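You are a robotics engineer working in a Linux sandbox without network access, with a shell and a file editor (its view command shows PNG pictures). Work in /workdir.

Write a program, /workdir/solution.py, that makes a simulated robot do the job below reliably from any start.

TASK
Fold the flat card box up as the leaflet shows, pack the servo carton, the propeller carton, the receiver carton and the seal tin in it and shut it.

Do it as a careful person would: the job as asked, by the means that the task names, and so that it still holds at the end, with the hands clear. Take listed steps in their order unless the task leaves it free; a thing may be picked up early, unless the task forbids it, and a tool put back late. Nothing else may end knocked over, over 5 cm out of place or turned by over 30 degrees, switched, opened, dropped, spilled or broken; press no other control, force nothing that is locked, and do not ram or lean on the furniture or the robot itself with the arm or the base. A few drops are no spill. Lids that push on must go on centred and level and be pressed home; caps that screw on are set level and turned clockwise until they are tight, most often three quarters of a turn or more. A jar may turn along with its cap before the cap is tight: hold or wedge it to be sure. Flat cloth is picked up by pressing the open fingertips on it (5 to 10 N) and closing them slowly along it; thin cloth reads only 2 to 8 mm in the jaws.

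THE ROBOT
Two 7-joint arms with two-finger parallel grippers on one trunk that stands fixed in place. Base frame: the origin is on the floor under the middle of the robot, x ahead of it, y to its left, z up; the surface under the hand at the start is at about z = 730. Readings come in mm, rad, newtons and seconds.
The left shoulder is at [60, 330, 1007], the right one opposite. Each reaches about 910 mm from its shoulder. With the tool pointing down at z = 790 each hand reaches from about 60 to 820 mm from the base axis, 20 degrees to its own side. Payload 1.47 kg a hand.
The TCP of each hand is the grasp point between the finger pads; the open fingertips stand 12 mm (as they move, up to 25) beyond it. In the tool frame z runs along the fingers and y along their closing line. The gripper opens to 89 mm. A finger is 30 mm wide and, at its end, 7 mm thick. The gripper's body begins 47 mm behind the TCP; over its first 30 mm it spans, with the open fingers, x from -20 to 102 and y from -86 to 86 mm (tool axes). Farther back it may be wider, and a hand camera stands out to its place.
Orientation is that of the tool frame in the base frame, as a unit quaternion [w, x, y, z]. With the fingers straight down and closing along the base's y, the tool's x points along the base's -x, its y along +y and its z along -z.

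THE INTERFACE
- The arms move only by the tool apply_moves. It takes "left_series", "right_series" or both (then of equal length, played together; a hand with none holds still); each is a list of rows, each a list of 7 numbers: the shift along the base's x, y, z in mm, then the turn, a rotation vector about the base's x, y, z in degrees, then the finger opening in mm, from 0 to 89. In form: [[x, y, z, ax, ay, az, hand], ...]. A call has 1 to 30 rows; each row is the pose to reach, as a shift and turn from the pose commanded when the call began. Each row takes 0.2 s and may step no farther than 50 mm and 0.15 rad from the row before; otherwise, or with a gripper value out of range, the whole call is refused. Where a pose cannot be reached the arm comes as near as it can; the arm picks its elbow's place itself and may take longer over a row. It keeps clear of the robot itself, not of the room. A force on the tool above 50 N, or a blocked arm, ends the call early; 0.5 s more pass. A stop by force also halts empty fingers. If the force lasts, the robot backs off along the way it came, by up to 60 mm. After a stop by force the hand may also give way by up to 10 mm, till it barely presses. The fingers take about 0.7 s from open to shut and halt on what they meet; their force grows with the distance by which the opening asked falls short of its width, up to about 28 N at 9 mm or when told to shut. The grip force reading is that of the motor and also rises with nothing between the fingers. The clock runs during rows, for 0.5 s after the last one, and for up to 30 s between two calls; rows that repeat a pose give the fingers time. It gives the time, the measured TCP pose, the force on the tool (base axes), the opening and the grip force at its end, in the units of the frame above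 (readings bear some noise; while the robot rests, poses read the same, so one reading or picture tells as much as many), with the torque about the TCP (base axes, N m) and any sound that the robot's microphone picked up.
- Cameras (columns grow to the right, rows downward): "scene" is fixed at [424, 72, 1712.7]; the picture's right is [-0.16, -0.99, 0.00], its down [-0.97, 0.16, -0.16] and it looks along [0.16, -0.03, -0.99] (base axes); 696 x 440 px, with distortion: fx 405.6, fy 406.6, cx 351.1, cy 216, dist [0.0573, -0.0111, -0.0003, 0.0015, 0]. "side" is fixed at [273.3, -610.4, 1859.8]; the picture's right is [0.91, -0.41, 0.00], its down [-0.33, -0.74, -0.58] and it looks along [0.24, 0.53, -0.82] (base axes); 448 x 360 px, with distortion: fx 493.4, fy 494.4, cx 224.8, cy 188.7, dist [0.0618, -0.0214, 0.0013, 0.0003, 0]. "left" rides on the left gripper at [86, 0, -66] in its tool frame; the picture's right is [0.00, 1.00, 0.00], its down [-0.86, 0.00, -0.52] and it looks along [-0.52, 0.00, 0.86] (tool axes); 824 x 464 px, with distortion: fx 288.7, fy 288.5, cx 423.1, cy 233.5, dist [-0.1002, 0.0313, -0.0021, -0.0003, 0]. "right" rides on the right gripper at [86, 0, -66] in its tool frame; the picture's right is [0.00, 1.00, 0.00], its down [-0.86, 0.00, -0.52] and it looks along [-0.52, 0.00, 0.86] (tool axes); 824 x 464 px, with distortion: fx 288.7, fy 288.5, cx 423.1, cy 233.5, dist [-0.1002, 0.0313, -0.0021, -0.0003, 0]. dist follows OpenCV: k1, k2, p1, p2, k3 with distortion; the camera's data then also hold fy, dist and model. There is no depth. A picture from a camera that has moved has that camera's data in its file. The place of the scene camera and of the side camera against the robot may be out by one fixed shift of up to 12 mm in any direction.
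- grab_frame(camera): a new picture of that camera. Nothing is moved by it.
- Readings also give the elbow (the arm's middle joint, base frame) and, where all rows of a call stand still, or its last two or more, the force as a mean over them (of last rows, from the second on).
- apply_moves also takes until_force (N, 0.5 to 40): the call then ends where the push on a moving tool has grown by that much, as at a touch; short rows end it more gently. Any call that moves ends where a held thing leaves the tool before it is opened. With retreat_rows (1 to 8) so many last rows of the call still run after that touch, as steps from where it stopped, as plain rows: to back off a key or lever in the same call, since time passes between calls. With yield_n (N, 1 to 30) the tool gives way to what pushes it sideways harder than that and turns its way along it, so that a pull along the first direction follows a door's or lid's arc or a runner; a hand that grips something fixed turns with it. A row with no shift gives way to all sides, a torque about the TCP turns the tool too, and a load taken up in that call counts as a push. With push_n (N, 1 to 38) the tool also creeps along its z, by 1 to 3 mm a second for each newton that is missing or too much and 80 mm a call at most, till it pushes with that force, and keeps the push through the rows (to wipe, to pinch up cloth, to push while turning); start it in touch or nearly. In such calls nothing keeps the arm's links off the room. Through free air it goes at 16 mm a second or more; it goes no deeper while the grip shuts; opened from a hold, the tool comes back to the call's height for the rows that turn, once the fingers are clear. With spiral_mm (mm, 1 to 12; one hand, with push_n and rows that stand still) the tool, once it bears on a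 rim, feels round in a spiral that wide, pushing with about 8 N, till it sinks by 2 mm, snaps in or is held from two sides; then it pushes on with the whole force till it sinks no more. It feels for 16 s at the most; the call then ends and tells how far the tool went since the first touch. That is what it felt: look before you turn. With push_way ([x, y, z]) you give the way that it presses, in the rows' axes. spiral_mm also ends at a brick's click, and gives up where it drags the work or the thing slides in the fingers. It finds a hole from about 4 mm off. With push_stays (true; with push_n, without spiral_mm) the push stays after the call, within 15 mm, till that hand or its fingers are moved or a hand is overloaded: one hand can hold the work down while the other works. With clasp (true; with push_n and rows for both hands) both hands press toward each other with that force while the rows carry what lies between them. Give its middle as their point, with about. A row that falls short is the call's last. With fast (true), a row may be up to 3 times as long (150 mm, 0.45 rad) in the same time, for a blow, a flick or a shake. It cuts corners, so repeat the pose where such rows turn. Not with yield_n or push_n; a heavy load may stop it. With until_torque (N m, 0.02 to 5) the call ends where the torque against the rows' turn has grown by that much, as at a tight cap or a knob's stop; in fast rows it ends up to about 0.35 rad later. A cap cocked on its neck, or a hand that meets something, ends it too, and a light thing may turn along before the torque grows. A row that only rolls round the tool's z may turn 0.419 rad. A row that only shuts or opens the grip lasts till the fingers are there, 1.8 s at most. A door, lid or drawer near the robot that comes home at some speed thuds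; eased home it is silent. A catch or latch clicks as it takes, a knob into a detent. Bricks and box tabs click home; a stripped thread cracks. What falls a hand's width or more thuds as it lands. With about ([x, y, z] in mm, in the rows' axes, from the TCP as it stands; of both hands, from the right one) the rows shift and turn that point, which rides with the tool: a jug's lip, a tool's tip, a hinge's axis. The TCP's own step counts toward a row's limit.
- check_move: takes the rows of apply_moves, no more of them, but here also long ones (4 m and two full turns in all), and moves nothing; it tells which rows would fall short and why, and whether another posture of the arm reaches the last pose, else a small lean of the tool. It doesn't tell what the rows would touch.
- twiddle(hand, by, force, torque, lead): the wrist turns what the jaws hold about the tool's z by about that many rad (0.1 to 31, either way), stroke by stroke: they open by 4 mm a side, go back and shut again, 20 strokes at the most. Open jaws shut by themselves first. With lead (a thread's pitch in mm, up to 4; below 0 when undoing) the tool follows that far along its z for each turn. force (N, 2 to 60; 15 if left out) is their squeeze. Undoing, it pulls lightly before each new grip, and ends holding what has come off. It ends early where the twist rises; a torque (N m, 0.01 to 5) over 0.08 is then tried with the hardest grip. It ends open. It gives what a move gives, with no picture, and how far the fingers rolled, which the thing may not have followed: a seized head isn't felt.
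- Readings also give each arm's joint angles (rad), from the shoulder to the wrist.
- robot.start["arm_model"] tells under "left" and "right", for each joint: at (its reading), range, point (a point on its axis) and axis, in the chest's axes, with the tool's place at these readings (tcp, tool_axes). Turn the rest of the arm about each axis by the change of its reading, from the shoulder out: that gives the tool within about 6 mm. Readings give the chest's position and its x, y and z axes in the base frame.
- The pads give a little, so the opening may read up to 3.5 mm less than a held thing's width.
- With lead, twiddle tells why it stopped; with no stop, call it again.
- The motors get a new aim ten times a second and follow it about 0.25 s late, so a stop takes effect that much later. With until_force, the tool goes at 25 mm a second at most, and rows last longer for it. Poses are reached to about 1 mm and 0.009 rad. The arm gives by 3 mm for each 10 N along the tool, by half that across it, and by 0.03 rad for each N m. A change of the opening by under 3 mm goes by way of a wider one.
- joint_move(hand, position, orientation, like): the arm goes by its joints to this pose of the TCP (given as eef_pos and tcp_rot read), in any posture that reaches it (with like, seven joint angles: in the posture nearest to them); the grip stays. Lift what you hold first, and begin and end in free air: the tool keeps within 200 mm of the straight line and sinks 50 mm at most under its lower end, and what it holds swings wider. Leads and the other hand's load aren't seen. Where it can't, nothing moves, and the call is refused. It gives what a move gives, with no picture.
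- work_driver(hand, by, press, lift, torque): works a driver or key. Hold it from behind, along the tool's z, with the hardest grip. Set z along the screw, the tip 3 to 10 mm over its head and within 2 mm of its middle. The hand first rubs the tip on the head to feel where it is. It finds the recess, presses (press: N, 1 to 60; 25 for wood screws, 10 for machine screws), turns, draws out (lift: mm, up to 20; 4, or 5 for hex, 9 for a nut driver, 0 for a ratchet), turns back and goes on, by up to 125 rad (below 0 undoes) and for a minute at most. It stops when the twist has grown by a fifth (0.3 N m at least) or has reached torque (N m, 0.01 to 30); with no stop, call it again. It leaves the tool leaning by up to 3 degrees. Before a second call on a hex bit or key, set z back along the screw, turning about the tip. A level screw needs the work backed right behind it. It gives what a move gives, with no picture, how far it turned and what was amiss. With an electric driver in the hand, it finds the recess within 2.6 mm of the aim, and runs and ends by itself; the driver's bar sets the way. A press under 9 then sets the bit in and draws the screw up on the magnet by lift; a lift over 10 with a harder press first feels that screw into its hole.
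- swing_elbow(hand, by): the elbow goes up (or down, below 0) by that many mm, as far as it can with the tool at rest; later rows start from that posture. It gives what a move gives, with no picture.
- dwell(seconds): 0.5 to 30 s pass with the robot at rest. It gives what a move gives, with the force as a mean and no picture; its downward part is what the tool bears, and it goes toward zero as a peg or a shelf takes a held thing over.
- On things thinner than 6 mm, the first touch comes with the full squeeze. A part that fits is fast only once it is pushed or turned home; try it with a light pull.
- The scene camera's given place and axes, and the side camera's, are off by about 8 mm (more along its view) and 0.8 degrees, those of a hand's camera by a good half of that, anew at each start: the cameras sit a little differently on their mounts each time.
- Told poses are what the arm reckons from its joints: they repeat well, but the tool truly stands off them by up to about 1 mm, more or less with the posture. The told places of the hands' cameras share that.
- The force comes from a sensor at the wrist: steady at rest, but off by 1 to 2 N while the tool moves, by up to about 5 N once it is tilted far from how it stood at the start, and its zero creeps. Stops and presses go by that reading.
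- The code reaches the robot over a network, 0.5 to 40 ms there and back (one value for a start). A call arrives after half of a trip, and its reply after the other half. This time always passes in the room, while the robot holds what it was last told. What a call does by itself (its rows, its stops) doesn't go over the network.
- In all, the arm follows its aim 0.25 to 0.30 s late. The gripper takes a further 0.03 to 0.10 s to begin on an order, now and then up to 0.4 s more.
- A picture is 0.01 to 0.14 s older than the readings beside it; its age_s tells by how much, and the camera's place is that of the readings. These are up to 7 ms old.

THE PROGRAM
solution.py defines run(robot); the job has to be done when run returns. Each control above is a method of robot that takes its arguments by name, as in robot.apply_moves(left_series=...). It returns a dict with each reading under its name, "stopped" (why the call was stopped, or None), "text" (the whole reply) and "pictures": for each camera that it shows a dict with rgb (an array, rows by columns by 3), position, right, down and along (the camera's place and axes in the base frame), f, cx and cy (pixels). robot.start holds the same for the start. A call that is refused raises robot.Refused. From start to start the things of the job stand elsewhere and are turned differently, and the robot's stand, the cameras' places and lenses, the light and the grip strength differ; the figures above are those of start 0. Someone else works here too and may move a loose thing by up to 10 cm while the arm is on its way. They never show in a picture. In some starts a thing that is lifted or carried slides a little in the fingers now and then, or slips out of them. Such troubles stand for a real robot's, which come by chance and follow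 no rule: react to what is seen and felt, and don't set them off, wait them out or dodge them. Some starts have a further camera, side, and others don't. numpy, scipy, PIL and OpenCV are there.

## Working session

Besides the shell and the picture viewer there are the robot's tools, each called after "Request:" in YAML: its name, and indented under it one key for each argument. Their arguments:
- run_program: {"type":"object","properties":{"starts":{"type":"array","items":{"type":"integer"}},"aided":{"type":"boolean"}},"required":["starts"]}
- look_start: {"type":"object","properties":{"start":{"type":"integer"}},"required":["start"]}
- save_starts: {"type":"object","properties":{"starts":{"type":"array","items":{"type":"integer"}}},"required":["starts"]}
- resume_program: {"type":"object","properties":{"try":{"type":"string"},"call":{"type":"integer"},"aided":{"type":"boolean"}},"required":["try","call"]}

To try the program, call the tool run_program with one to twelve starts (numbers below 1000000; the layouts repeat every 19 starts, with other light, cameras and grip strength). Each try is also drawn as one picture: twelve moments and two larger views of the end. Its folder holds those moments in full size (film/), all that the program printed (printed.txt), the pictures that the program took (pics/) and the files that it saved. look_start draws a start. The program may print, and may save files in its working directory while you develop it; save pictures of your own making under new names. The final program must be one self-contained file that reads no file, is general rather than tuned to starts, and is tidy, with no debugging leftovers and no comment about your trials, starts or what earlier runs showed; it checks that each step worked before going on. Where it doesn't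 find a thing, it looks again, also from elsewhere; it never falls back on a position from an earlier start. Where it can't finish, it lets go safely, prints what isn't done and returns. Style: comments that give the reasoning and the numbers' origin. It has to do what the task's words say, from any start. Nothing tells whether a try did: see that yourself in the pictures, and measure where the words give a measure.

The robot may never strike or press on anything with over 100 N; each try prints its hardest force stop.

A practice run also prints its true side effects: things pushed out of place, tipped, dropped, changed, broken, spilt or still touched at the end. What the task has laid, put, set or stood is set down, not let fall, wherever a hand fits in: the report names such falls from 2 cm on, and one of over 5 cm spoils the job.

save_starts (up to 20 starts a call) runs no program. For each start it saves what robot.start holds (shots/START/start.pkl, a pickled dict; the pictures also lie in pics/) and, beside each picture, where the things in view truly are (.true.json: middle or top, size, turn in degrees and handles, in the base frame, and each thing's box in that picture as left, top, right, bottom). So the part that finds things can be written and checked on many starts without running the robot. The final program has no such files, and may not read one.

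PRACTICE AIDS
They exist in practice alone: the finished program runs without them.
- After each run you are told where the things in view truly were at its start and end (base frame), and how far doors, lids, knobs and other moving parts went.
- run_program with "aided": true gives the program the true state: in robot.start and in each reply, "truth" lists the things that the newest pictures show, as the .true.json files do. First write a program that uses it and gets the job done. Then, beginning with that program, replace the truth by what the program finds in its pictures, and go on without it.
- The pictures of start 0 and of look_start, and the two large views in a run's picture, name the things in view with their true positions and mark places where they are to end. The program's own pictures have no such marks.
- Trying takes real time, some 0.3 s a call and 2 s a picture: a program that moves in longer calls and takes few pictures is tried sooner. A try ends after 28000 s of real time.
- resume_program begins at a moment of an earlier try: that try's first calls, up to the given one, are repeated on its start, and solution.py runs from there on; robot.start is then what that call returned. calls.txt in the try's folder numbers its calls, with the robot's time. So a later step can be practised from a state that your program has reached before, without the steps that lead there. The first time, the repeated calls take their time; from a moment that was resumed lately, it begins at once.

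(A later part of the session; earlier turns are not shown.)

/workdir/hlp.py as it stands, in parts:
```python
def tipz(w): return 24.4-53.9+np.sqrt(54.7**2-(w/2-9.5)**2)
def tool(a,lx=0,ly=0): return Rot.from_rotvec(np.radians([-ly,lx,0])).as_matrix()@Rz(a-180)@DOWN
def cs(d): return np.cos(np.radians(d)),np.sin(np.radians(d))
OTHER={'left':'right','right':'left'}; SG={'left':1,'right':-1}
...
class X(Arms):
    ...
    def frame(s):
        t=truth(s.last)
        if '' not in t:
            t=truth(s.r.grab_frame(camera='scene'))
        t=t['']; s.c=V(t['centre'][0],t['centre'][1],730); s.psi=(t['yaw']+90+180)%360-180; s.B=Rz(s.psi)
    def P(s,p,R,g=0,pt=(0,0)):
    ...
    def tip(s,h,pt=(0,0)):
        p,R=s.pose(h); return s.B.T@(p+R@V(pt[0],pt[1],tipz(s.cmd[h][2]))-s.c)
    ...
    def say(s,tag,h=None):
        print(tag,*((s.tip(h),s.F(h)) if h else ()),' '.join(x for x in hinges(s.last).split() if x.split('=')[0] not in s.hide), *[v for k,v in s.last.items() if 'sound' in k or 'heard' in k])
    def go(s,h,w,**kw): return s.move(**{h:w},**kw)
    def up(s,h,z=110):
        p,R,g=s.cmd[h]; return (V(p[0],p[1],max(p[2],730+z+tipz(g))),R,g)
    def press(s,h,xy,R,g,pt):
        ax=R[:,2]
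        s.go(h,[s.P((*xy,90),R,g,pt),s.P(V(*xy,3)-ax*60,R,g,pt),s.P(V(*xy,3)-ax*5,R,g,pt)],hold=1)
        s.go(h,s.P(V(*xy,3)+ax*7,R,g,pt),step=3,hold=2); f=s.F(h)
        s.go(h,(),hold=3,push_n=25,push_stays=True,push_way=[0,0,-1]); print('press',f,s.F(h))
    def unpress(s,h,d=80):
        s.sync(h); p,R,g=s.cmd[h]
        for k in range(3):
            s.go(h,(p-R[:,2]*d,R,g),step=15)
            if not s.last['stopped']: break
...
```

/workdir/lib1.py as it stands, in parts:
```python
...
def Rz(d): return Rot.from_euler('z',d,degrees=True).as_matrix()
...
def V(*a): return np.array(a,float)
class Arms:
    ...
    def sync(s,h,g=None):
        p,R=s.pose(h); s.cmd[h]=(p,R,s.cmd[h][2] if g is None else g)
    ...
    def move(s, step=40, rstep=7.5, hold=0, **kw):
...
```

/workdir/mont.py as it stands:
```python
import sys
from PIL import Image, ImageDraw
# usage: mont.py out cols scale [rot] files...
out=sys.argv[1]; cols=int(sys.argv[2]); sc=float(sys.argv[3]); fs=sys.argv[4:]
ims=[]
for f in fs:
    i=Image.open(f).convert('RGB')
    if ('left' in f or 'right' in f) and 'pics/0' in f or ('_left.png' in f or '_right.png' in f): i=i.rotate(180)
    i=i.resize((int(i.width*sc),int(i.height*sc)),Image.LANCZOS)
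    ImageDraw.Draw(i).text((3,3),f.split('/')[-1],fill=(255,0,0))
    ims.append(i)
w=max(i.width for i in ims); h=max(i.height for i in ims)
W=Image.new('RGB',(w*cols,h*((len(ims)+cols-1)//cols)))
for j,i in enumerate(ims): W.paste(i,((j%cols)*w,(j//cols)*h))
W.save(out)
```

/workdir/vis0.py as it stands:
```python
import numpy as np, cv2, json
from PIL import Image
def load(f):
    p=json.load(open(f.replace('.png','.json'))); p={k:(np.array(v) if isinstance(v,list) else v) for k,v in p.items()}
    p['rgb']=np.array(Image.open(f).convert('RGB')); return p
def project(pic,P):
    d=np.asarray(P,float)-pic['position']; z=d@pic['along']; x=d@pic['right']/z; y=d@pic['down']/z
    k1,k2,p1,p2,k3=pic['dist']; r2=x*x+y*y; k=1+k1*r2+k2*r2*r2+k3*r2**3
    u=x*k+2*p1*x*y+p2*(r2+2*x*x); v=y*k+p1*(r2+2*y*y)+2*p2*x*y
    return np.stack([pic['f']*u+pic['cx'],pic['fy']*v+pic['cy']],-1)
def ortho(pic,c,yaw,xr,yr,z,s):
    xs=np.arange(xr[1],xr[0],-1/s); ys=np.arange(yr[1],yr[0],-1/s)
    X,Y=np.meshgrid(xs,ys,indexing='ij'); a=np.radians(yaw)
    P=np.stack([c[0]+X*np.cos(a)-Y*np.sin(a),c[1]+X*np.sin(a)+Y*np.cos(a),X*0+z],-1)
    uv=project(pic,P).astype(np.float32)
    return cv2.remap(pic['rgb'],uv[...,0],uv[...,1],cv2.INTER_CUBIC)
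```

View /workdir/pics/m.png

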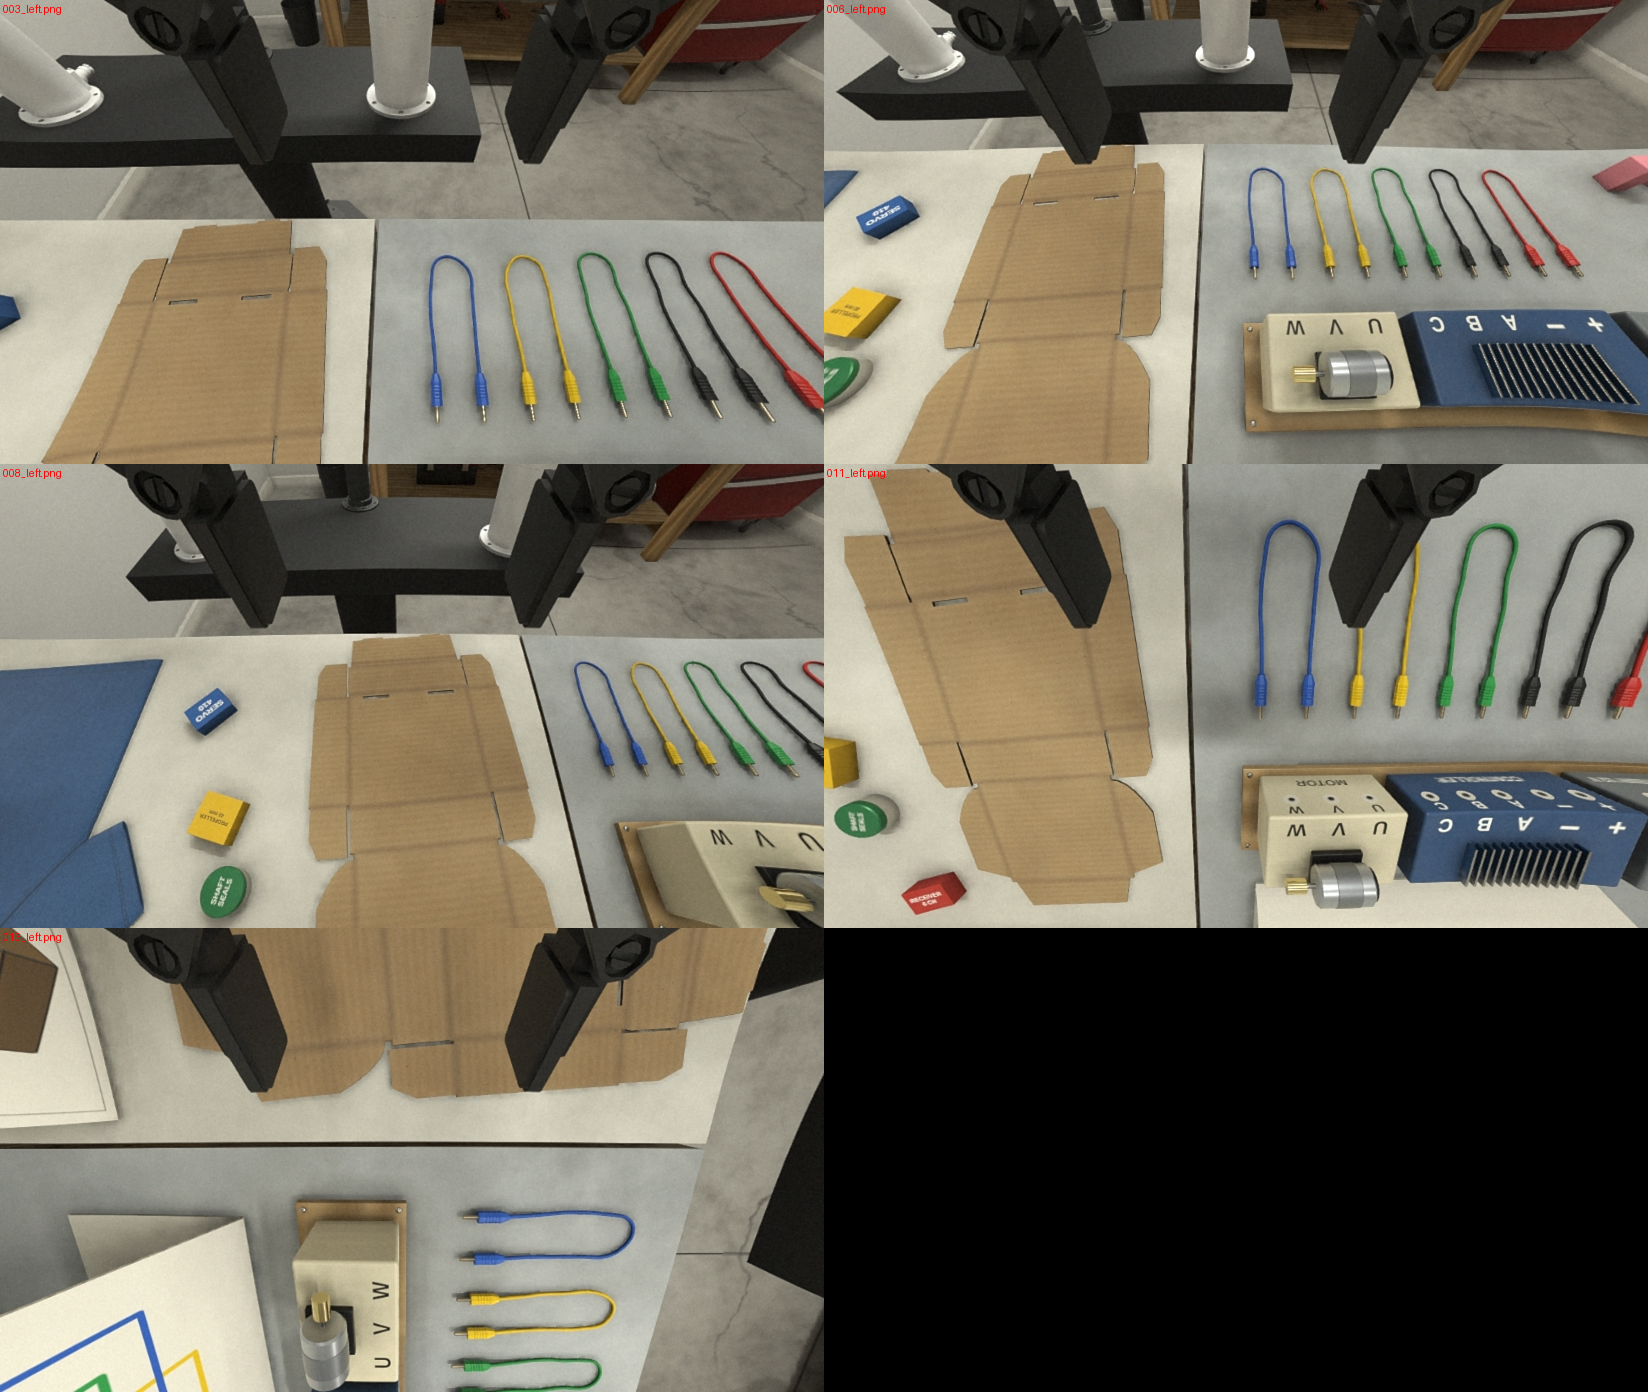

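```bash
cd /workdir; cat >> vis0.py <<'E'
def ray(pic,u,v):
    K=np.array([[pic['f'],0,pic['cx']],[0,pic['fy'],pic['cy']],[0,0,1]])
    x,y=cv2.undistortPointsIter(np.array([[[u,v]]],float),K,np.array(pic['dist']),None,None,(3,40,1e-9))[0,0]
    d=x*pic['right']+y*pic['down']+pic['along']; return d/np.linalg.norm(d)
def tri(obs):
    A=0;b=0
    for pic,u,v in obs:
        d=ray(pic,u,v); M=np.eye(3)-np.outer(d,d); A=A+M; b=b+M@pic['position']
    return np.linalg.solve(A,b)
def onz(pic,u,v,z=730):
    d=ray(pic,u,v); return pic['position']+d*(z-pic['position'][2])/d[2]
E
python3 - <<'E'
from vis0 import *
np.set_printoptions(precision=0,suppress=True)
P={n:load(f'runs/022_start0/pics/{n:03d}_left.png') for n in (3,6,8,11,13)}
def T(*o): return tri([(P[n],823-u,463-v) for n,u,v in o])
print('gear',T((6,471,375),(11,463,423),(13,320,368)))
print('top front',T((6,445,313),(11,444,351),(13,398,334)))
print('top rear',T((6,439,411),(13,294,334)))
print('board',T((6,421,323),(11,419,305),(13,406,274)),T((6,422,431),(13,297,273)))
print('corner',onz(P[6],823-380,463-145),onz(P[3],823-377,463-219),onz(P[13],823-0,463-217))
print('sign',onz(P[13],823-244,463-291),'leaflet',onz(P[13],823-118,463-193))
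print('plate',onz(P[3],823-481,463-135,740),onz(P[3],823-200,463-140,740))
Q={n:load(f'runs/002_start0/pics/{n:03d}_left.png') for n in (2,4)}
def U(*o): return tri([(Q[n],823-u/0.75,463-v/0.75) for n,u,v in o])
print('leaflet foot',U((2,227,157),(4,824-618,175)),U((2,434,157),(4,1089-618,171)), 'row line',U((2,228,110),(4,826-618,110)),U((2,435,110),(4,1089-618,110)))
E
```

```text
gear [672. 382. 824.]
top front [618. 368. 803.]
top rear [693. 360. 816.]
board [611. 351. 735.] [715. 350. 735.]
corner [315. 296. 730.] [315. 297. 730.] [1009.  293.  730.]
sign [775. 370. 730.] leaflet [890. 270. 730.]
plate [151. 465. 740.] [155. -21. 740.]
leaflet foot [869. 266. 748.] [ 900. -161.  732.] row line [943. 273. 818.] [ 968. -172.  814.]
```

```bash
cd /workdir; tail -9 runs/021_start0/calls.txt | tr '\n' ';'; cat > f_lid.py <<'E'
def leaning(a,toward,by):
    c,n=cs(toward); return tool(a,by*c,by*n)
def hold(A,h,xy,a,lean=20,g=70): A.press(h,xy,leaning(a,a,lean),g,(15,0))
def over_hold(A,h,xy,a,lean=20,g=70,z=110): return A.P((*xy,z),leaning(a,a,lean),g,(15,0))
def crease(A,w,at,beta,L,a1,a2,top,T=25,slide=(0,0),lean2=10):
    u=V(*cs(beta),0); at=V(*at,0); sg=1 if (a1-beta)%360==0 else -1; pt=(-15*sg,0)
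    def H(d,z): return A.P(at+d*u+V(0,0,z),tool(a1),0,pt)
    def D(): return (A.tip(w,pt)-at)@u
    A.go(w,[A.up(w),H(L+8,110),H(L+8,8)],hold=1)
    A.go(w,H(L+8,-5),until_force=3,step=2); z0=A.tip(w,pt)[2]
    A.go(w,H(L+8,z0+0.1))
    A.go(w,H(L-4,z0+0.1),step=2,hold=2)
    h=D()+0.3-L; A.say('edge %.1f %.1f'%(z0,h),w)
    def arc(th,r): c,n=cs(th); return H(h+r*c,z0+r*n)
    r=L-9
    A.go(w,arc(0,r),hold=1,step=2); A.say('in',w)
    A.go(w,[arc(t,r) for t in range(3,46,3)],hold=1); A.say('s1',w)
    A.go(w,[H(h+L+10,35)],step=8,hold=1); A.say('rel',w)
    A.go(w,[H(h+L+10,1),H(h+L,1),H(h+L-3,2)],step=6,hold=1)
    A.go(w,[H(h+L*cs(t)[0]-3,L*cs(t)[1]-8) for t in range(15,56,5)],hold=1); A.say('s2',w)
    rc=L-10
    def push(th):
        f=np.clip((th-55)/35,0,1); a=a1+f*(a2-a1); c,n=cs(th)
        e,k=np.abs(cs(a-beta)); sup=max(15*e+6.5*k,8*e+12.5*k)
        if th<=90: d=L*c+1.5+sup; z=min(L*n-10,rc)
        else:
            d=rc*c+4.75*n+3.25+np.interp(th,[90,125],[6,0]); z=1.5+rc*n-4.75*c-3.25
        return A.P(at+(h+d)*u+V(0,0,z+z0)+f*V(*slide,0),leaning(a,beta,lean2*np.clip((th-90)/40,0,1)))
    A.go(w,[push(t) for t in list(range(60,top,10))+[top]],hold=2); A.say('over',w)
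    A.last=A.r.dwell(seconds=T)
    A.go(w,[push(t) for t in range(top-10,89,-10)]+[A.P(at+(h+30)*u+V(0,0,rc)+V(*slide,0),tool(a2))],hold=1); A.say('set',w)
def tip_tray(A,w,y=-45):
    s=SG[w]
    def at(th,push):
        c,n=cs(th); d=154.5+3.25-push; hh=35
        p=V(76.5-d*c+hh*n,y,1.5+d*n+hh*c)
        R=tool(90*s,-10*c); return A.P(p,R,0,(0,3.25*np.sign(R[0,1]),3.25))
    A.go(w,[A.up(w),at(0,-15)[0:1]+at(0,-15)[1:]][:1]+[A.P((-100,y,110),tool(90*s,-10)),at(0,-15)])
    A.go(w,at(0,3),step=3,hold=2); A.say('in',w)
    for a in range(0,90,15):
        A.go(w,[at(t,3+min(t/15,2)) for t in range(a+3,a+16,3)],hold=2); A.say(a+15,w)
    A.last=A.r.dwell(seconds=20)
    A.go(w,[at(t,3) for t in range(85,34,-5)]+[at(35,-25)],hold=2); A.say('set',w)
E
cat > exp.py <<'E'
def run(robot):
    A=X(robot); A.sync('left',70); A.sync('right',25); A.frame(); A.hide=('LBE','RBE','LFE','RFE','LS','RS'); w='right'
    A.go('left',A.up('left',150))
    A.go(w,[A.P((-73,0,70),tool(-90),0),A.P((-73,0,55),tool(-90),0)],hold=2)
    A.go(w,A.P((-73,0,44),tool(-90),0),step=2,hold=3); A.say('seat',w)
    print([l for l in A.last['text'].split('\n') if not l.startswith(('left_','right_','t:','chest','truth'))][:5])
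    A.last=robot.dwell(seconds=15)
    A.go(w,[A.P((-73,0,70),tool(-90),0),A.P((-73,0,70),tool(-90),30)],hold=2); A.say('seated',w)
    A.go(w,A.P((-73,0,15),tool(-90),30)); A.go(w,(None,None,0),hold=2); A.say('pinch',w)
    p,R,g=A.cmd[w]
    A.go(w,[(p+V(0,0,2),),(p+V(0,0,2)+A.B@V(-110,0,0),),(p+A.B@V(-110,0,0),)],step=10,hold=2); A.say('drag',w)
    A.go(w,(None,None,30),hold=2); A.go(w,A.up(w)); A.frame()
    A.go('left',over_hold(A,'left',(205,58),70)); hold(A,'left',(205,58),70)
    tip_tray(A,'right')
    A.go(w,[A.up(w,190),A.P((0,-150,190),tool(0)),A.P((205,-150,150),tool(90))])
    crease(A,'right',(205,-79.5),-90,39.5,90,0,168)
    robot.grab_frame(camera='left');robot.grab_frame(camera='right')
E
cat lib1.py hlp.py f_lid.py exp.py > solution.py
```

```text
111 284.4 s apply_moves;112 286.0 s apply_moves;113 287.6 s apply_moves;114 289.1 s apply_moves;115 290.9 s apply_moves;116 292.3 s apply_moves;117 292.3 s grab_frame;118 293.6 s apply_moves;119 295.1 s apply_moves;
```

Request:
resume_program:
  try: "021_start0"
  call: 119
  aided: true

```text
start 0: the program ran to its end; ended at 431 s after 39 calls; force stops 0; side effects: spares box lid is still touched; picture: runs/023_start0/film.png
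truly, at the start (base frame, mm): flat card box middle [508.0, 117.0, 731.0], turned -85.0 degrees; servo carton middle [469.0, -164.0, 740.0], turned -42.0 degrees; flat card box inside top [510.0, 117.0, 733.0], turned -85.0 degrees; propeller carton middle [607.0, -109.0, 739.0], turned -103.0 degrees; receiver carton middle [793.0, -35.0, 739.0], turned 106.0 degrees; seal tin middle [678.0, -80.0, 739.0], turned 170.0 degrees; flat card box left side middle [498.0, 225.0, 731.0], turned to 0.0 degrees (shut 90.0, open 0.0); flat card box left front ear middle [396.0, 216.0, 731.0], turned to -0.0 degrees (shut 90.0, open 0.0); flat card box left back ear middle [598.0, 234.0, 731.0], turned to 0.0 degrees (shut 90.0, open 0.0); flat card box front wall middle [408.0, 108.0, 731.0], turned to -0.0 degrees (shut 90.0, open 0.0); blue test plug middle [537.0, 367.0, 736.0], turned 90.0 degrees; flat card box back wall middle [608.0, 126.0, 731.0], turned to -0.0 degrees (shut 90.0, open 0.0); flat card box wall top middle [380.0, 106.0, 731.0], turned to -0.0 degrees (shut 90.0, open 0.0); blue test lead middle [442.0, 391.0, 733.0]; flat card box inner wall middle [353.0, 103.0, 731.0], turned to 0.0 degrees (shut 90.0, open 0.0); blue test plug middle [537.0, 413.0, 736.0], turned 90.0 degrees
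truly, at the end (base frame, mm): flat card box middle [431.0, 108.0, 781.0], turned -84.0 degrees; servo carton middle [469.0, -164.0, 740.0], turned -42.0 degrees; flat card box inside top [434.0, 108.0, 781.0], turned -84.0 degrees; propeller carton middle [607.0, -109.0, 739.0], turned -103.0 degrees; receiver carton middle [793.0, -35.0, 739.0], turned 106.0 degrees; seal tin middle [678.0, -80.0, 739.0], turned 170.0 degrees; flat card box right lid wing middle [620.0, 49.0, 750.0], turned to 97.6 degrees (shut 90.0, open 0.0); flat card box left lid wing middle [602.0, 223.0, 732.0], turned to 1.1 degrees (shut 90.0, open 0.0); flat card box lid middle [609.0, 125.0, 731.0], turned to 0.1 degrees (shut 90.0, open 0.0); flat card box lid flap middle [699.0, 134.0, 731.0], turned to 0.2 degrees (shut 90.0, open 0.0); flat card box left back ear middle [499.0, 172.0, 751.0], turned to 85.4 degrees (shut 90.0, open 0.0); flat card box back wall middle [514.0, 116.0, 731.0], turned to 39.7 degrees (shut 90.0, open 0.0); flat card box right back ear middle [509.0, 57.0, 752.0], turned to 88.0 degrees (shut 90.0, open 0.0); flat card box right side middle [455.0, 25.0, 799.0], turned to 88.8 degrees (shut 90.0, open 0.0); flat card box left side middle [438.0, 193.0, 799.0], turned to 88.8 degrees (shut 90.0, open 0.0); flat card box wall top middle [406.0, 105.0, 865.0], turned to 81.8 degrees (shut 90.0, open 0.0)
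truly, parts that move: flat card box left side turns from 90 (shut) to 0 (open) degrees: 0 at the start, 0 to 88.8 on the way, 88.8 at the end; flat card box left front ear turns from 90 (shut) to 0 (open) degrees: -0 at the start, -0 to -0 on the way, -0 at the end; flat card box left back ear turns from 90 (shut) to 0 (open) degrees: 0 at the start, 0 to 90.1 on the way, 85.4 at the end; flat card box front wall turns from 90 (shut) to 0 (open) degrees: -0 at the start, -0 to 90.5 on the way, 89.5 at the end; flat card box back wall turns from 90 (shut) to 0 (open) degrees: -0 at the start, -0.1 to 90.6 on the way, 39.7 at the end; flat card box wall top turns from 90 (shut) to 0 (open) degrees: -0 at the start, -0 to 81.8 on the way, 81.8 at the end; flat card box inner wall turns from 90 (shut) to 0 (open) degrees: 0 at the start, 0 to 109.3 on the way, 97.3 at the end; flat card box right front ear turns from 90 (shut) to 0 (open) degrees: 89.6 at the start, 89.6 to 90.8 on the way, 89.6 at the end
seat [-71.1   0.4  51.3] [-1.6 -4.1 11.3] [518, 116, 731] 5.0 t0 WT=81 IW=98 FW=90 click, click
["right joints allow a turn about the tool's z of: [1.222, -5.934]", 'heard: click, click']
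seated [-73.1   0.   69.5] [-0.1  0.2  0. ] [517, 117, 732] 5.0 t0 WT=81 IW=98 FW=90
pinch [-73.    0.   15.5] [-0.1  0.2  0.1] [517, 117, 732] 5.0 t0 WT=82 IW=99 FW=90
drag [-182.5    0.3   15.7] [-0.1  0.2 -0. ] [408, 108, 732] 5.0 t0 WT=82 IW=99 FW=90
press [-0.9  1.8 10.5] [-4.6  2.2 21.6]
in [-85.6 -45.8  32.4] [-6.7 -1.4  2.4] [412, 107, 732] 5.0 t0 WT=82 FW=90 IW=97
15 [-69.8 -45.4  71. ] [-6.7 -2.4  2.8] [414, 107, 752] 5.0 t15 WT=82 FW=90 LID=1 IW=97 BW=14
30 [-43.6 -45.1 105.2] [-5.  -1.8  3.7] [422, 108, 770] 5.0 t30 WT=82 FW=90 IW=97 BW=30
45 [-11.5 -44.8 132.2] [-3.2 -1.2  3.3] [434, 109, 787] 5.0 t45 WT=82 FW=90 IW=97 LID=1 BW=44
60 [ 26.6 -44.8 149.9] [-2.3 -0.8  4.2] [451, 110, 798] 5.0 t61 FW=90 WT=82 IW=97 BW=61
75 [ 67.9 -44.4 157.9] [-1.   0.2  5. ] [470, 112, 806] 5.0 t76 FW=90 IW=97 WT=82 BW=76
90 [108.5 -44.3 155.8] [-1.  -0.   6.3] [490, 114, 808] 5.0 t91 FW=90 IW=97 WT=82 BW=91
set [-56.8 -44.7 131.4] [-0.4  0.1  0.4] [430, 108, 781] 5.0 t40 FW=90 WT=82 IW=97 BW=40
edge 0.3 1.6 [ 205.1 -135.3    0.3] [-2.7 -6.6  2.7] [430, 108, 781] 5.0 t40 BW=40
in [ 205.3 -135.2    0.3] [ -5.3 -11.4   5.9] [430, 108, 781] 5.0 t40 BW=40
s1 [ 207.3 -129.7   19.6] [ -2.  -13.6   1.8] [431, 108, 781] 6.0 t40 RW=29 LW=1 BW=40
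rel [ 204.5 -146.1   34.7] [-0.2  0.2  0.1] [431, 108, 781] 6.0 t40 LW=1 RW=9 BW=40
s2 [ 205.6 -121.5   25.1] [-2.9 -9.2  3.7] [431, 107, 781] 6.0 t40 RW=49 LW=1 BW=40
over [205.7 -56.9  11.1] [-0.1 -3.2  2.7] [431, 107, 781] 6.0 t40 RW=161 LW=1 BW=40
set [ 204.8 -111.1   29.1] [ 0.   0.2 -0.1] [431, 108, 781] 6.0 t40 RW=98 LW=1 BW=40
```

```bash
cd /workdir; python3 - <<'E'
h=open('hlp.py').read()
h=h.replace("t=t['']; s.c=V(t['centre'][0],t['centre'][1],730); s.psi=(t['yaw']+90+180)%360-180; s.B=Rz(s.psi)","""b=t['']; s.c=V(b['centre'][0],b['centre'][1],730); s.psi=(b['yaw']+90+180)%360-180; s.B=Rz(s.psi)
        if b['tilt']>2: s.c=V(*t['back wall']['pivot'][:2],730)-s.B@V(76.5,0,0)""")
h=h.replace("if '' not in t:","if '' not in t or 'back wall' not in t:")
open('hlp.py','w').write(h)
E
cat > exp.py <<'E'
def run(robot):
    A=X(robot); A.sync('left',70); A.sync('right',0); A.frame(); A.hide=('LBE','RBE','LFE','RFE','LS','RS','FW','WT','IW'); w='right'
    print(A.c,A.psi)
    A.go(w,[A.up(w,90),over_hold(A,w,(190,-150),-80,25),over_hold(A,w,(190,-75),-80,25)]); 
    hold(A,w,(185,-52),-80,25); A.say('both')
    A.unpress('left'); A.say('swap'); w='left'
    A.go(w,[A.up(w,130),A.P((205,170,130),tool(30),0),A.P((205,150,130),tool(-90),0)])
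    crease(A,w,(195,79.5),90,39.5,-90,0,168)
    A.go(w,[A.up(w,90),A.P((330,60,110),tool(0),0)])
    crease(A,w,(267.7,-10),0,39.8,0,90,172,slide=(0,50),lean2=0)
    A.go(w,A.up(w,150))
    robot.grab_frame(camera='left')
    w='right'; A.sync(w); p,R,g=A.cmd[w]
    for t in range(5,46,10):
        c,n=cs(t); A.go(w,(p+A.B@V(146*(c-1),0,146*n),R,g),step=6,hold=2); A.say(t,w)
    A.go(w,(A.cmd[w][0]+A.B@V(-40,-30,70),R,g),step=10,hold=2); A.say('free',w)
    robot.grab_frame(camera='left');robot.grab_frame(camera='right')
E
cat lib1.py hlp.py f_lid.py exp.py > solution.py
```

```text
(no output)
```

Request:
resume_program:
  try: "023_start0"
  call: 156
  aided: true

```text
start 0: the program ran to its end; ended at 569 s after 42 calls; force stops 0; side effects: none; picture: runs/024_start0/film.png
truly, at the start (base frame, mm): flat card box middle [508.0, 117.0, 731.0], turned -85.0 degrees; servo carton middle [469.0, -164.0, 740.0], turned -42.0 degrees; flat card box inside top [510.0, 117.0, 733.0], turned -85.0 degrees; propeller carton middle [607.0, -109.0, 739.0], turned -103.0 degrees; receiver carton middle [793.0, -35.0, 739.0], turned 106.0 degrees; seal tin middle [678.0, -80.0, 739.0], turned 170.0 degrees; flat card box left side middle [498.0, 225.0, 731.0], turned to 0.0 degrees (shut 90.0, open 0.0); flat card box left front ear middle [396.0, 216.0, 731.0], turned to -0.0 degrees (shut 90.0, open 0.0); flat card box left back ear middle [598.0, 234.0, 731.0], turned to 0.0 degrees (shut 90.0, open 0.0); flat card box front wall middle [408.0, 108.0, 731.0], turned to -0.0 degrees (shut 90.0, open 0.0); blue test plug middle [537.0, 367.0, 736.0], turned 90.0 degrees; flat card box back wall middle [608.0, 126.0, 731.0], turned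 to -0.0 degrees (shut 90.0, open 0.0); flat card box wall top middle [380.0, 106.0, 731.0], turned to -0.0 degrees (shut 90.0, open 0.0); blue test lead middle [442.0, 391.0, 733.0]; flat card box inner wall middle [353.0, 103.0, 731.0], turned to 0.0 degrees (shut 90.0, open 0.0); blue test plug middle [537.0, 413.0, 736.0], turned 90.0 degrees
truly, at the end (base frame, mm): flat card box middle [432.0, 108.0, 780.0], turned -84.0 degrees; servo carton middle [469.0, -164.0, 740.0], turned -42.0 degrees; flat card box inside top [434.0, 108.0, 780.0], turned -84.0 degrees; propeller carton middle [607.0, -109.0, 739.0], turned -103.0 degrees; receiver carton middle [793.0, -35.0, 739.0], turned 106.0 degrees; seal tin middle [678.0, -80.0, 739.0], turned 170.0 degrees; flat card box right side middle [457.0, 26.0, 799.0], turned to 88.8 degrees (shut 90.0, open 0.0); flat card box wall top middle [407.0, 105.0, 865.0], turned to 81.9 degrees (shut 90.0, open 0.0); flat card box right front ear middle [398.0, 48.0, 846.0], turned to 89.6 degrees (shut 90.0, open 0.0); flat card box lid flap middle [682.0, 135.0, 751.0], turned to 86.0 degrees (shut 90.0, open 0.0); flat card box inner wall middle [395.0, 104.0, 844.0], turned to 97.2 degrees (shut 90.0, open 0.0); flat card box front wall middle [389.0, 103.0, 848.0], turned to 89.4 degrees (shut 90.0, open 0.0); flat card box right back ear middle [511.0, 59.0, 752.0], turned to 87.9 degrees (shut 90.0, open 0.0); flat card box left lid wing middle [604.0, 205.0, 750.0], turned to 96.8 degrees (shut 90.0, open 0.0); flat card box right lid wing middle [621.0, 51.0, 750.0], turned to 97.5 degrees (shut 90.0, open 0.0); flat card box lid middle [610.0, 127.0, 731.0], turned to -0.0 degrees (shut 90.0, open 0.0)
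truly, parts that move: flat card box left side turns from 90 (shut) to 0 (open) degrees: 0 at the start, 0 to 88.8 on the way, 88.8 at the end; flat card box left front ear turns from 90 (shut) to 0 (open) degrees: -0 at the start, -0 to -0 on the way, -0 at the end; flat card box left back ear turns from 90 (shut) to 0 (open) degrees: 0 at the start, 0 to 90.1 on the way, 85.2 at the end; flat card box front wall turns from 90 (shut) to 0 (open) degrees: -0 at the start, -0 to 90.5 on the way, 89.4 at the end; flat card box back wall turns from 90 (shut) to 0 (open) degrees: -0 at the start, -0.1 to 90.6 on the way, 39.6 at the end; flat card box wall top turns from 90 (shut) to 0 (open) degrees: -0 at the start, -0 to 81.9 on the way, 81.9 at the end; flat card box inner wall turns from 90 (shut) to 0 (open) degrees: 0 at the start, 0 to 101.5 on the way, 97.2 at the end; flat card box right front ear turns from 90 (shut) to 0 (open) degrees: 89.6 at the start, 89.6 to 90.8 on the way, 89.6 at the end
[413.9 105.  730. ] 6.0
press [-2.6 -3.7  7.8] [-6.6 -6.5 20.1]
both [431, 108, 781] 6.0 t40 RW=98 LW=1 BW=40
STOP stopped in row 4 (left hand): the held thing left the tool; the commanded pose is now the measured one
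swap [432, 108, 781] 6.0 t40 RW=98 LW=1 BW=40
edge -0.1 0.6 [193.4 134.3  -0.3] [-2.1  3.7  3.1] [432, 108, 781] 6.0 t40 RW=98 LW=1 BW=40
in [193.8 134.2  -0.2] [-2.6  9.4  4.5] [432, 108, 781] 5.0 t40 RW=98 LW=1 BW=40
s1 [194.6 127.6  21.7] [ 0.4 10.9  3. ] [433, 109, 781] 5.0 t40 RW=98 LW=34 BW=40
rel [193.4 144.7  35. ] [ 0.4 -1.   0.5] [433, 109, 781] 5.0 t40 RW=98 LW=12 BW=40
s2 [193.2 121.   23.9] [-0.8  6.6  2.4] [433, 109, 781] 5.0 t40 RW=98 LW=50 BW=40
over [194.6  56.6  11.1] [1.4 2.3 2.9] [433, 109, 781] 5.0 t40 LW=160 RW=98 BW=40
set [193.2 111.   29.8] [ 0.7 -1.6  0.2] [433, 109, 781] 5.0 t40 RW=98 LW=97 BW=40
edge -0.1 1.5 [323.7  -8.2   2.9] [12.1 -2.4  0.3] [433, 109, 781] 6.0 t40 RW=98 FL=4 BW=40 LW=97
in [323.1  -7.    5.2] [16.1 -1.1  0.8] [432, 108, 781] 6.0 t40 RW=98 FL=7 BW=40 LW=97
s1 [311.9  -6.4  28.5] [10.9 -0.5  4.2] [432, 108, 781] 6.0 t40 RW=98 FL=44 BW=40 LW=97
rel [332.5  -8.9  33.9] [ 0.9 -1.3  0.6] [432, 108, 781] 6.0 t40 RW=98 FL=18 BW=40 LW=97
s2 [303.8  -9.3  23.1] [ 4.1 -1.7 -0.3] [432, 108, 781] 6.0 t40 RW=98 FL=61 BW=40 LW=97
over [250.8  41.   18.4] [ 7.9 -0.4 14. ] [432, 108, 781] 6.0 t40 RW=98 FL=143 LW=97 BW=40
set [297.2  40.5  28.9] [ 1.  -1.1  0.2] [433, 108, 781] 6.0 t40 RW=98 FL=86 BW=40 LW=97
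5 [184.5 -35.2   8.6] [ 0.4 -0.6  7.6] [432, 108, 780] 6.0 t40 RW=98 FL=86 BW=40 LW=97
STOP stopped in row 4 (right hand): the held thing left the tool; the commanded pose is now the measured one
15 [180.5 -35.4   9.5] [-0.1 -0.3  1.2] [432, 108, 780] 6.0 t40 RW=98 BW=40 FL=86 LW=97
25 [171.9 -34.   68.5] [ 0.2 -0.2 -0. ] [432, 108, 780] 6.0 t40 RW=98 BW=40 FL=86 LW=97
35 [159.5 -34.1  90.9] [ 0.2 -0.2  0.1] [432, 108, 780] 6.0 t40 RW=98 BW=40 FL=86 LW=97
45 [142.7 -34.3 110. ] [ 0.1 -0.2 -0.1] [432, 108, 780] 6.0 t40 RW=98 BW=40 FL=86
free [103.4 -64.2 180.1] [ 0.  -0.2  0.1] [432, 108, 780] 6.0 t40 FL=86 LW=97 RW=98
```

```bash
cd /workdir; d=runs/024_start0; ls $d/film | tr '\n' ' '; python3 mont.py pics/m.png 2 1 $(ls $d/pics/*.png | tail -3) $(ls $d/film/* | tail -1)
```

```text
00_294s.png 01_316s.png 02_333s.png 03_369s.png 04_391s.png 05_429s.png 06_429s.png 07_452s.png 08_497s.png 09_527s.png 10_555s.png 11_569s.png 
```

View /workdir/pics/m.png

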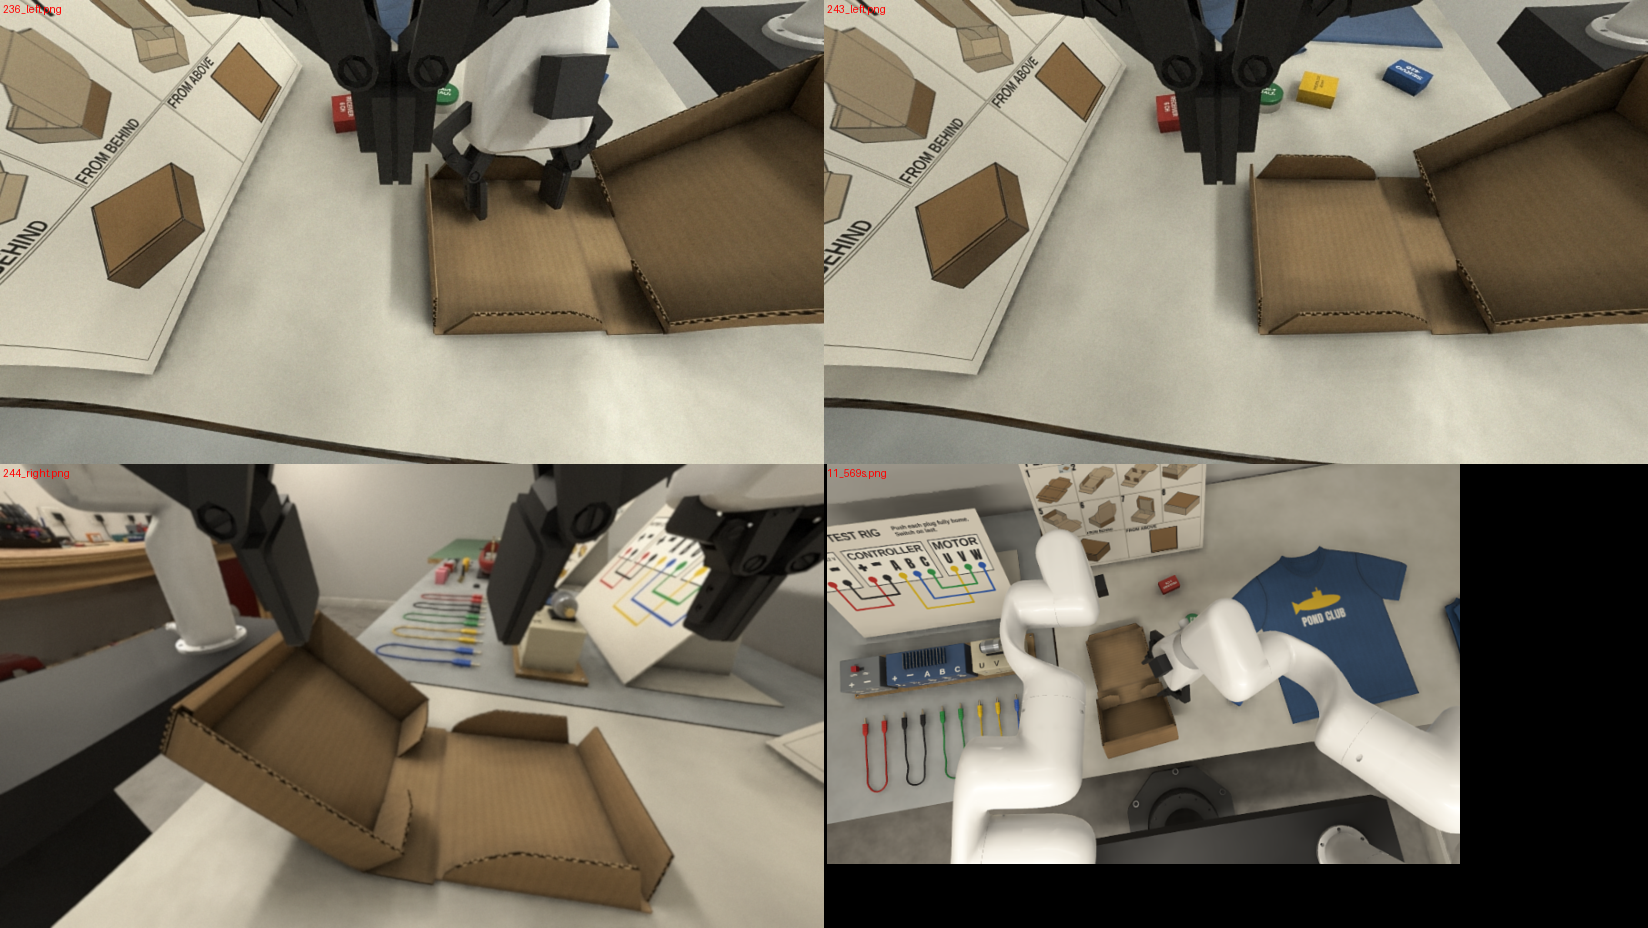

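```bash
cd /workdir; cat >> f_lid.py <<'E'
def lower_tray(A,w,th=40):
    s=SG[w]
    def at(t,g,out=0):
        c,n=cs(t); d,hh=85,22
        R=tool(0,t-20); p=V(76.5-d*c+hh*n,s*84,1.5+d*n+hh*c)-out*R[:,2]
        return A.P(p,R,g,(0,0,tipz(g)-tipz(3)))
    A.go(w,[A.up(w,170),at(th,40,90),at(th,40)]); A.go(w,at(th,0),hold=2); A.say('pinch',w)
    for a in (30,20,10,0):
        A.go(w,at(a,0),step=4,hold=1); A.say(a,w)
    A.go(w,at(0,30),hold=2); A.go(w,at(0,30,80)); A.say('down',w)
def shut(A,w,y=35):
    o=OTHER[w]; s=SG[w]
    RH=tool(-90*s,0,-20*s)
    def H(g,out=0): return A.P(V(-73.2,-s*35,24)-out*RH[:,2],RH,g)
    def at(bw,ld,off=0,r=120):
        c,n=cs(bw); h=V(76.5+48.4*c,1.5+48.4*n); t=bw+ld; c,n=cs(t); d=V(c,n); N=V(n,-c)
        if t<=90: e=h+142.8*d; p=V(e[0]+1.5+12.5+off,e[1]-22)
        else: p=h+r*d+(4.75+off)*N+V(3.25+np.interp(t,[90,125],[6,0]),-3.25)
        return A.P((p[0],s*y,p[1]),tool(90*s,0,10*s))
    A.move(**{o:[A.up(o,150),H(30,110),H(30)],w:[A.up(w,190),A.P((250,s*y,190),tool(90*s),0),at(40,0,15)]})
    A.go(o,H(0),hold=2); A.say('pinch',o)
    for c in [(40,0),(60,5),(80,10),(88,20),(88,32)]:
        A.go(w,at(*c),step=8,hold=2); A.say(c,w)
    A.go(o,H(22),hold=2); A.say('open',o)
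    A.go(o,[H(22,40),(H(22,60)[0]+A.B@V(-70,-s*40,0),)],step=15,hold=2); A.say('gone',w)
    for c in [(88,45),(88,55),(88,65),(88,72),(89,78),(90,84),(90,88),(90,90),(90,91.5)]:
        A.go(w,at(*c),step=5,hold=2); A.say(c,w)
        if c[1] in (65,90): A.r.grab_frame(camera=w)
    A.last=A.r.dwell(seconds=5)
    for off in (3,10,30,80): A.go(w,at(90,90,off),step=5,hold=3); A.say(('off',off),w)
E
cat > exp.py <<'E'
def run(robot):
    A=X(robot); A.sync('left',70); A.sync('right',0); A.frame(); A.hide=('LBE','RBE','LFE','RFE','LS','RS','FW','WT','IW'); w='right'
    A.go(w,[A.up(w,90),over_hold(A,w,(170,-150),-90,25,60),over_hold(A,w,(170,-75),-90,25,60)]); 
    hold(A,w,(170,-52),-90,25,60)
    A.unpress('left'); w='left'; say=A.say; A.say=lambda t,h=None: t in ('over','set') and say(t,h)
    A.go(w,[A.up(w,130),A.P((205,170,130),tool(30),0),A.P((205,150,130),tool(-90),0)])
    crease(A,w,(185,79.5),90,39.5,-90,0,168)
    A.go(w,[A.up(w,90),A.P((330,60,110),tool(0),0)])
    crease(A,w,(267.7,-10),0,39.8,0,90,172,slide=(0,50),lean2=0); A.say=say
    A.go(w,A.up(w,150)); A.unpress('right',110); A.frame()
    A.move(right=A.P((100,-220,150),tool(-90)),left=A.P((100,100,180),tool(0)))
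    lower_tray(A,'left'); A.frame(); A.hide=('LFE','RFE','FW','WT','IW'); A.say('down')
    shut(A,'left')
    robot.grab_frame(camera='left');robot.grab_frame(camera='right')
E
cat lib1.py hlp.py f_lid.py exp.py > solution.py
```

```text
(no output)
```

Request:
resume_program:
  try: "023_start0"
  call: 156
  aided: true

```text
start 0: the program ran to its end; ended at 632 s after 71 calls; force stops 3, the hardest at 58 N; side effects: spares box is still touched; picture: runs/025_start0/film.png
truly, at the start (base frame, mm): flat card box middle [508.0, 117.0, 731.0], turned -85.0 degrees; servo carton middle [469.0, -164.0, 740.0], turned -42.0 degrees; flat card box inside top [510.0, 117.0, 733.0], turned -85.0 degrees; propeller carton middle [607.0, -109.0, 739.0], turned -103.0 degrees; receiver carton middle [793.0, -35.0, 739.0], turned 106.0 degrees; seal tin middle [678.0, -80.0, 739.0], turned 170.0 degrees; flat card box left side middle [498.0, 225.0, 731.0], turned to 0.0 degrees (shut 90.0, open 0.0); flat card box left front ear middle [396.0, 216.0, 731.0], turned to -0.0 degrees (shut 90.0, open 0.0); flat card box left back ear middle [598.0, 234.0, 731.0], turned to 0.0 degrees (shut 90.0, open 0.0); flat card box front wall middle [408.0, 108.0, 731.0], turned to -0.0 degrees (shut 90.0, open 0.0); blue test plug middle [537.0, 367.0, 736.0], turned 90.0 degrees; flat card box back wall middle [608.0, 126.0, 731.0], turned to -0.0 degrees (shut 90.0, open 0.0); flat card box wall top middle [380.0, 106.0, 731.0], turned to -0.0 degrees (shut 90.0, open 0.0); blue test lead middle [442.0, 391.0, 733.0]; flat card box inner wall middle [353.0, 103.0, 731.0], turned to 0.0 degrees (shut 90.0, open 0.0); blue test plug middle [537.0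, 413.0, 736.0], turned 90.0 degrees
truly, at the end (base frame, mm): flat card box middle [216.0, -51.0, 746.0], turned -47.0 degrees; servo carton middle [469.0, -164.0, 740.0], turned -42.0 degrees; flat card box inside top [218.0, -49.0, 747.0], turned -47.0 degrees; propeller carton middle [607.0, -109.0, 739.0], turned -103.0 degrees; receiver carton middle [793.0, -35.0, 739.0], turned 106.0 degrees; seal tin middle [678.0, -80.0, 739.0], turned 170.0 degrees; flat card box lid flap middle [372.0, 102.0, 834.0], turned to 98.4 degrees (shut 90.0, open 0.0); flat card box right back ear middle [312.0, -39.0, 755.0], turned to 88.3 degrees (shut 90.0, open 0.0); flat card box back wall middle [289.0, 16.0, 729.0], turned to 17.7 degrees (shut 90.0, open 0.0); flat card box left back ear middle [235.0, 45.0, 748.0], turned to 85.4 degrees (shut 90.0, open 0.0); flat card box right side middle [277.0, -107.0, 774.0], turned to 88.8 degrees (shut 90.0, open 0.0); flat card box lid middle [345.0, 72.0, 776.0], turned to 36.1 degrees (shut 90.0, open 0.0); flat card box right lid wing middle [390.0, 10.0, 796.0], turned to 95.4 degrees (shut 90.0, open 0.0); flat card box left lid wing middle [285.0, 123.0, 787.0], turned to 97.3 degrees (shut 90.0, open 0.0); flat card box left side middle [162.0, 16.0, 765.0], turned to 90.0 degrees (shut 90.0, open 0.0); flat card box wall top middle [170.0, -88.0, 811.0], turned to 82.2 degrees (shut 90.0, open 0.0)
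truly, parts that move: flat card box left side turns from 90 (shut) to 0 (open) degrees: 0 at the start, 0 to 90.1 on the way, 90 at the end; flat card box left front ear turns from 90 (shut) to 0 (open) degrees: -0 at the start, -0 to 89.6 on the way, 89.6 at the end; flat card box left back ear turns from 90 (shut) to 0 (open) degrees: 0 at the start, 0 to 90 on the way, 85.4 at the end; flat card box front wall turns from 90 (shut) to 0 (open) degrees: -0 at the start, -0 to 90.4 on the way, 89.5 at the end; flat card box back wall turns from 90 (shut) to 0 (open) degrees: -0 at the start, -0 to 90.5 on the way, 17.7 at the end; flat card box wall top turns from 90 (shut) to 0 (open) degrees: -0 at the start, -0 to 82.2 on the way, 82.2 at the end; flat card box inner wall turns from 90 (shut) to 0 (open) degrees: 0 at the start, 0 to 96.9 on the way, 96.9 at the end; flat card box right lid wing turns from 90 (shut) to 0 (open) degrees: 97.6 at the start, 95.4 to 97.6 on the way, 95.4 at the end
RS=89 LW=97 RW=95 LS=90 RBE=89 BW=83 LBE=89
(88, 20) [ 51.   34.4 162.9] [ 1.9 -0.8  0.7] [416, 107, 732] 4.0 t0 FL=84 LID=16 LW=97 RS=89 RW=95 LS=90 RBE=90 BW=90 LBE=90
(88, 32) [ 25.9  34.2 152.9] [ 2.1 -0.9  0.6] [416, 107, 732] 5.0 t1 FL=84 LID=28 LW=97 RS=89 RW=95 LS=90 RBE=90 BW=90 LBE=90
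open [-75.  -34.3  20.4] [ 0.  -0.2  0.2] [410, 107, 731] 6.0 t0 FL=84 LID=26 LW=97 RS=89 RW=95 LS=90 RBE=90 BW=90 LBE=90
gone [ 25.8  34.2 152.9] [ 0.8 -1.   0.4] [271, 28, 730] 31.0 t2 FL=84 RS=89 LID=10 RBE=89 LW=97 RW=95 BW=45 LS=90
(88, 45) [  4.7  34.5 141.7] [ 4.2 -0.1  6. ] [271, 27, 732] 31.0 t3 FL=94 RS=89 LID=51 RBE=89 LW=97 RW=95 LS=90 BW=17
(88, 55) [ -7.5  32.6 131.5] [ 6.  -2.2 11.5] [272, 30, 730] 33.0 t2 FL=94 RS=89 LID=75 LW=97 RBE=89 RW=95 LS=90 LBE=86
(88, 65) [ -8.6  29.7 130.9] [12.5 -1.9 34.7] [272, 30, 734] 33.0 t2 FL=94 RS=89 LID=77 LW=97 RBE=89 RW=95 LS=90 LBE=86
STOP stopped in row 4 (left hand): the force on the tool passed its limit at 55 N (the readings are from after the stop); the
(88, 72) [ -7.9  30.1 131.5] [ 1.9 -0.2  3.1] [272, 30, 734] 33.0 t2 FL=94 RS=89 LID=76 LW=97 RBE=89 RW=95
STOP stopped in row 9 (left hand): the force on the tool passed its limit at 56 N (the readings are from after the stop); the
(89, 78) [ -5.8  31.2 130.7] [ 2.2 -0.3  2.9] [272, 30, 734] 33.0 t2 FL=94 RS=89 LID=76 LW=97 RBE=89 RW=95
STOP stopped in row 9 (left hand): the force on the tool passed its limit at 58 N (the readings are from after the stop); the
(90, 84) [ -4.6  32.4 128.8] [ 1.9 -0.7  1. ] [260, 19, 737] 35.0 t4 FL=94 RS=89 LID=64 RBE=89 LW=97 RW=95
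(90, 88) [-39.5  34.4  56.2] [ 1.1 -1.2  0.6] [215, -49, 747] 43.0 t15 FL=94 LID=36 RBE=88 LW=97 BW=18 LBE=86 RS=89 RW=95 LS=90
(90, 90) [-39.7  34.4  51.7] [ 1.2 -0.9  0.9] [215, -49, 747] 43.0 t15 FL=96 LID=36 RBE=88 LW=97 BW=18 LBE=86 RS=89 RW=95 LS=90
(90, 91.5) [-39.5  34.8  48.5] [ 1.2 -0.9  0.7] [215, -50, 747] 43.0 t15 FL=98 LID=36 RBE=88 LW=97 BW=18 LBE=86 RS=89 RW=95 LS=90
('off', 3) [-39.7  34.4  54.5] [ 0.9 -1.1  0.7] [215, -50, 747] 43.0 t15 FL=98 LID=36 RBE=88 LW=97 BW=18 LBE=86 RS=89 RW=95 LS=90
('off', 10) [-39.6  34.7  62. ] [ 0.9 -0.9  0.3] [215, -50, 746] 43.0 t14 FL=98 LID=36 RBE=88 LW=97 BW=18 LBE=85 RS=89 RW=95 LS=90
('off', 30) [-39.8  34.5  81.9] [ 1.1 -1.1  0.7] [215, -50, 746] 43.0 t14 FL=98 RBE=88 LID=36 BW=18 LW=97 LBE=85 RW=95 RS=89 LS=90
('off', 80) [-40.1  34.5 131.6] [ 1.  -1.4  0.4] [216, -51, 746] 43.0 t15 FL=98 RBE=88 BW=18 LBE=85 RS=89 LID=36 RW=95 LW=97 LS=90
```

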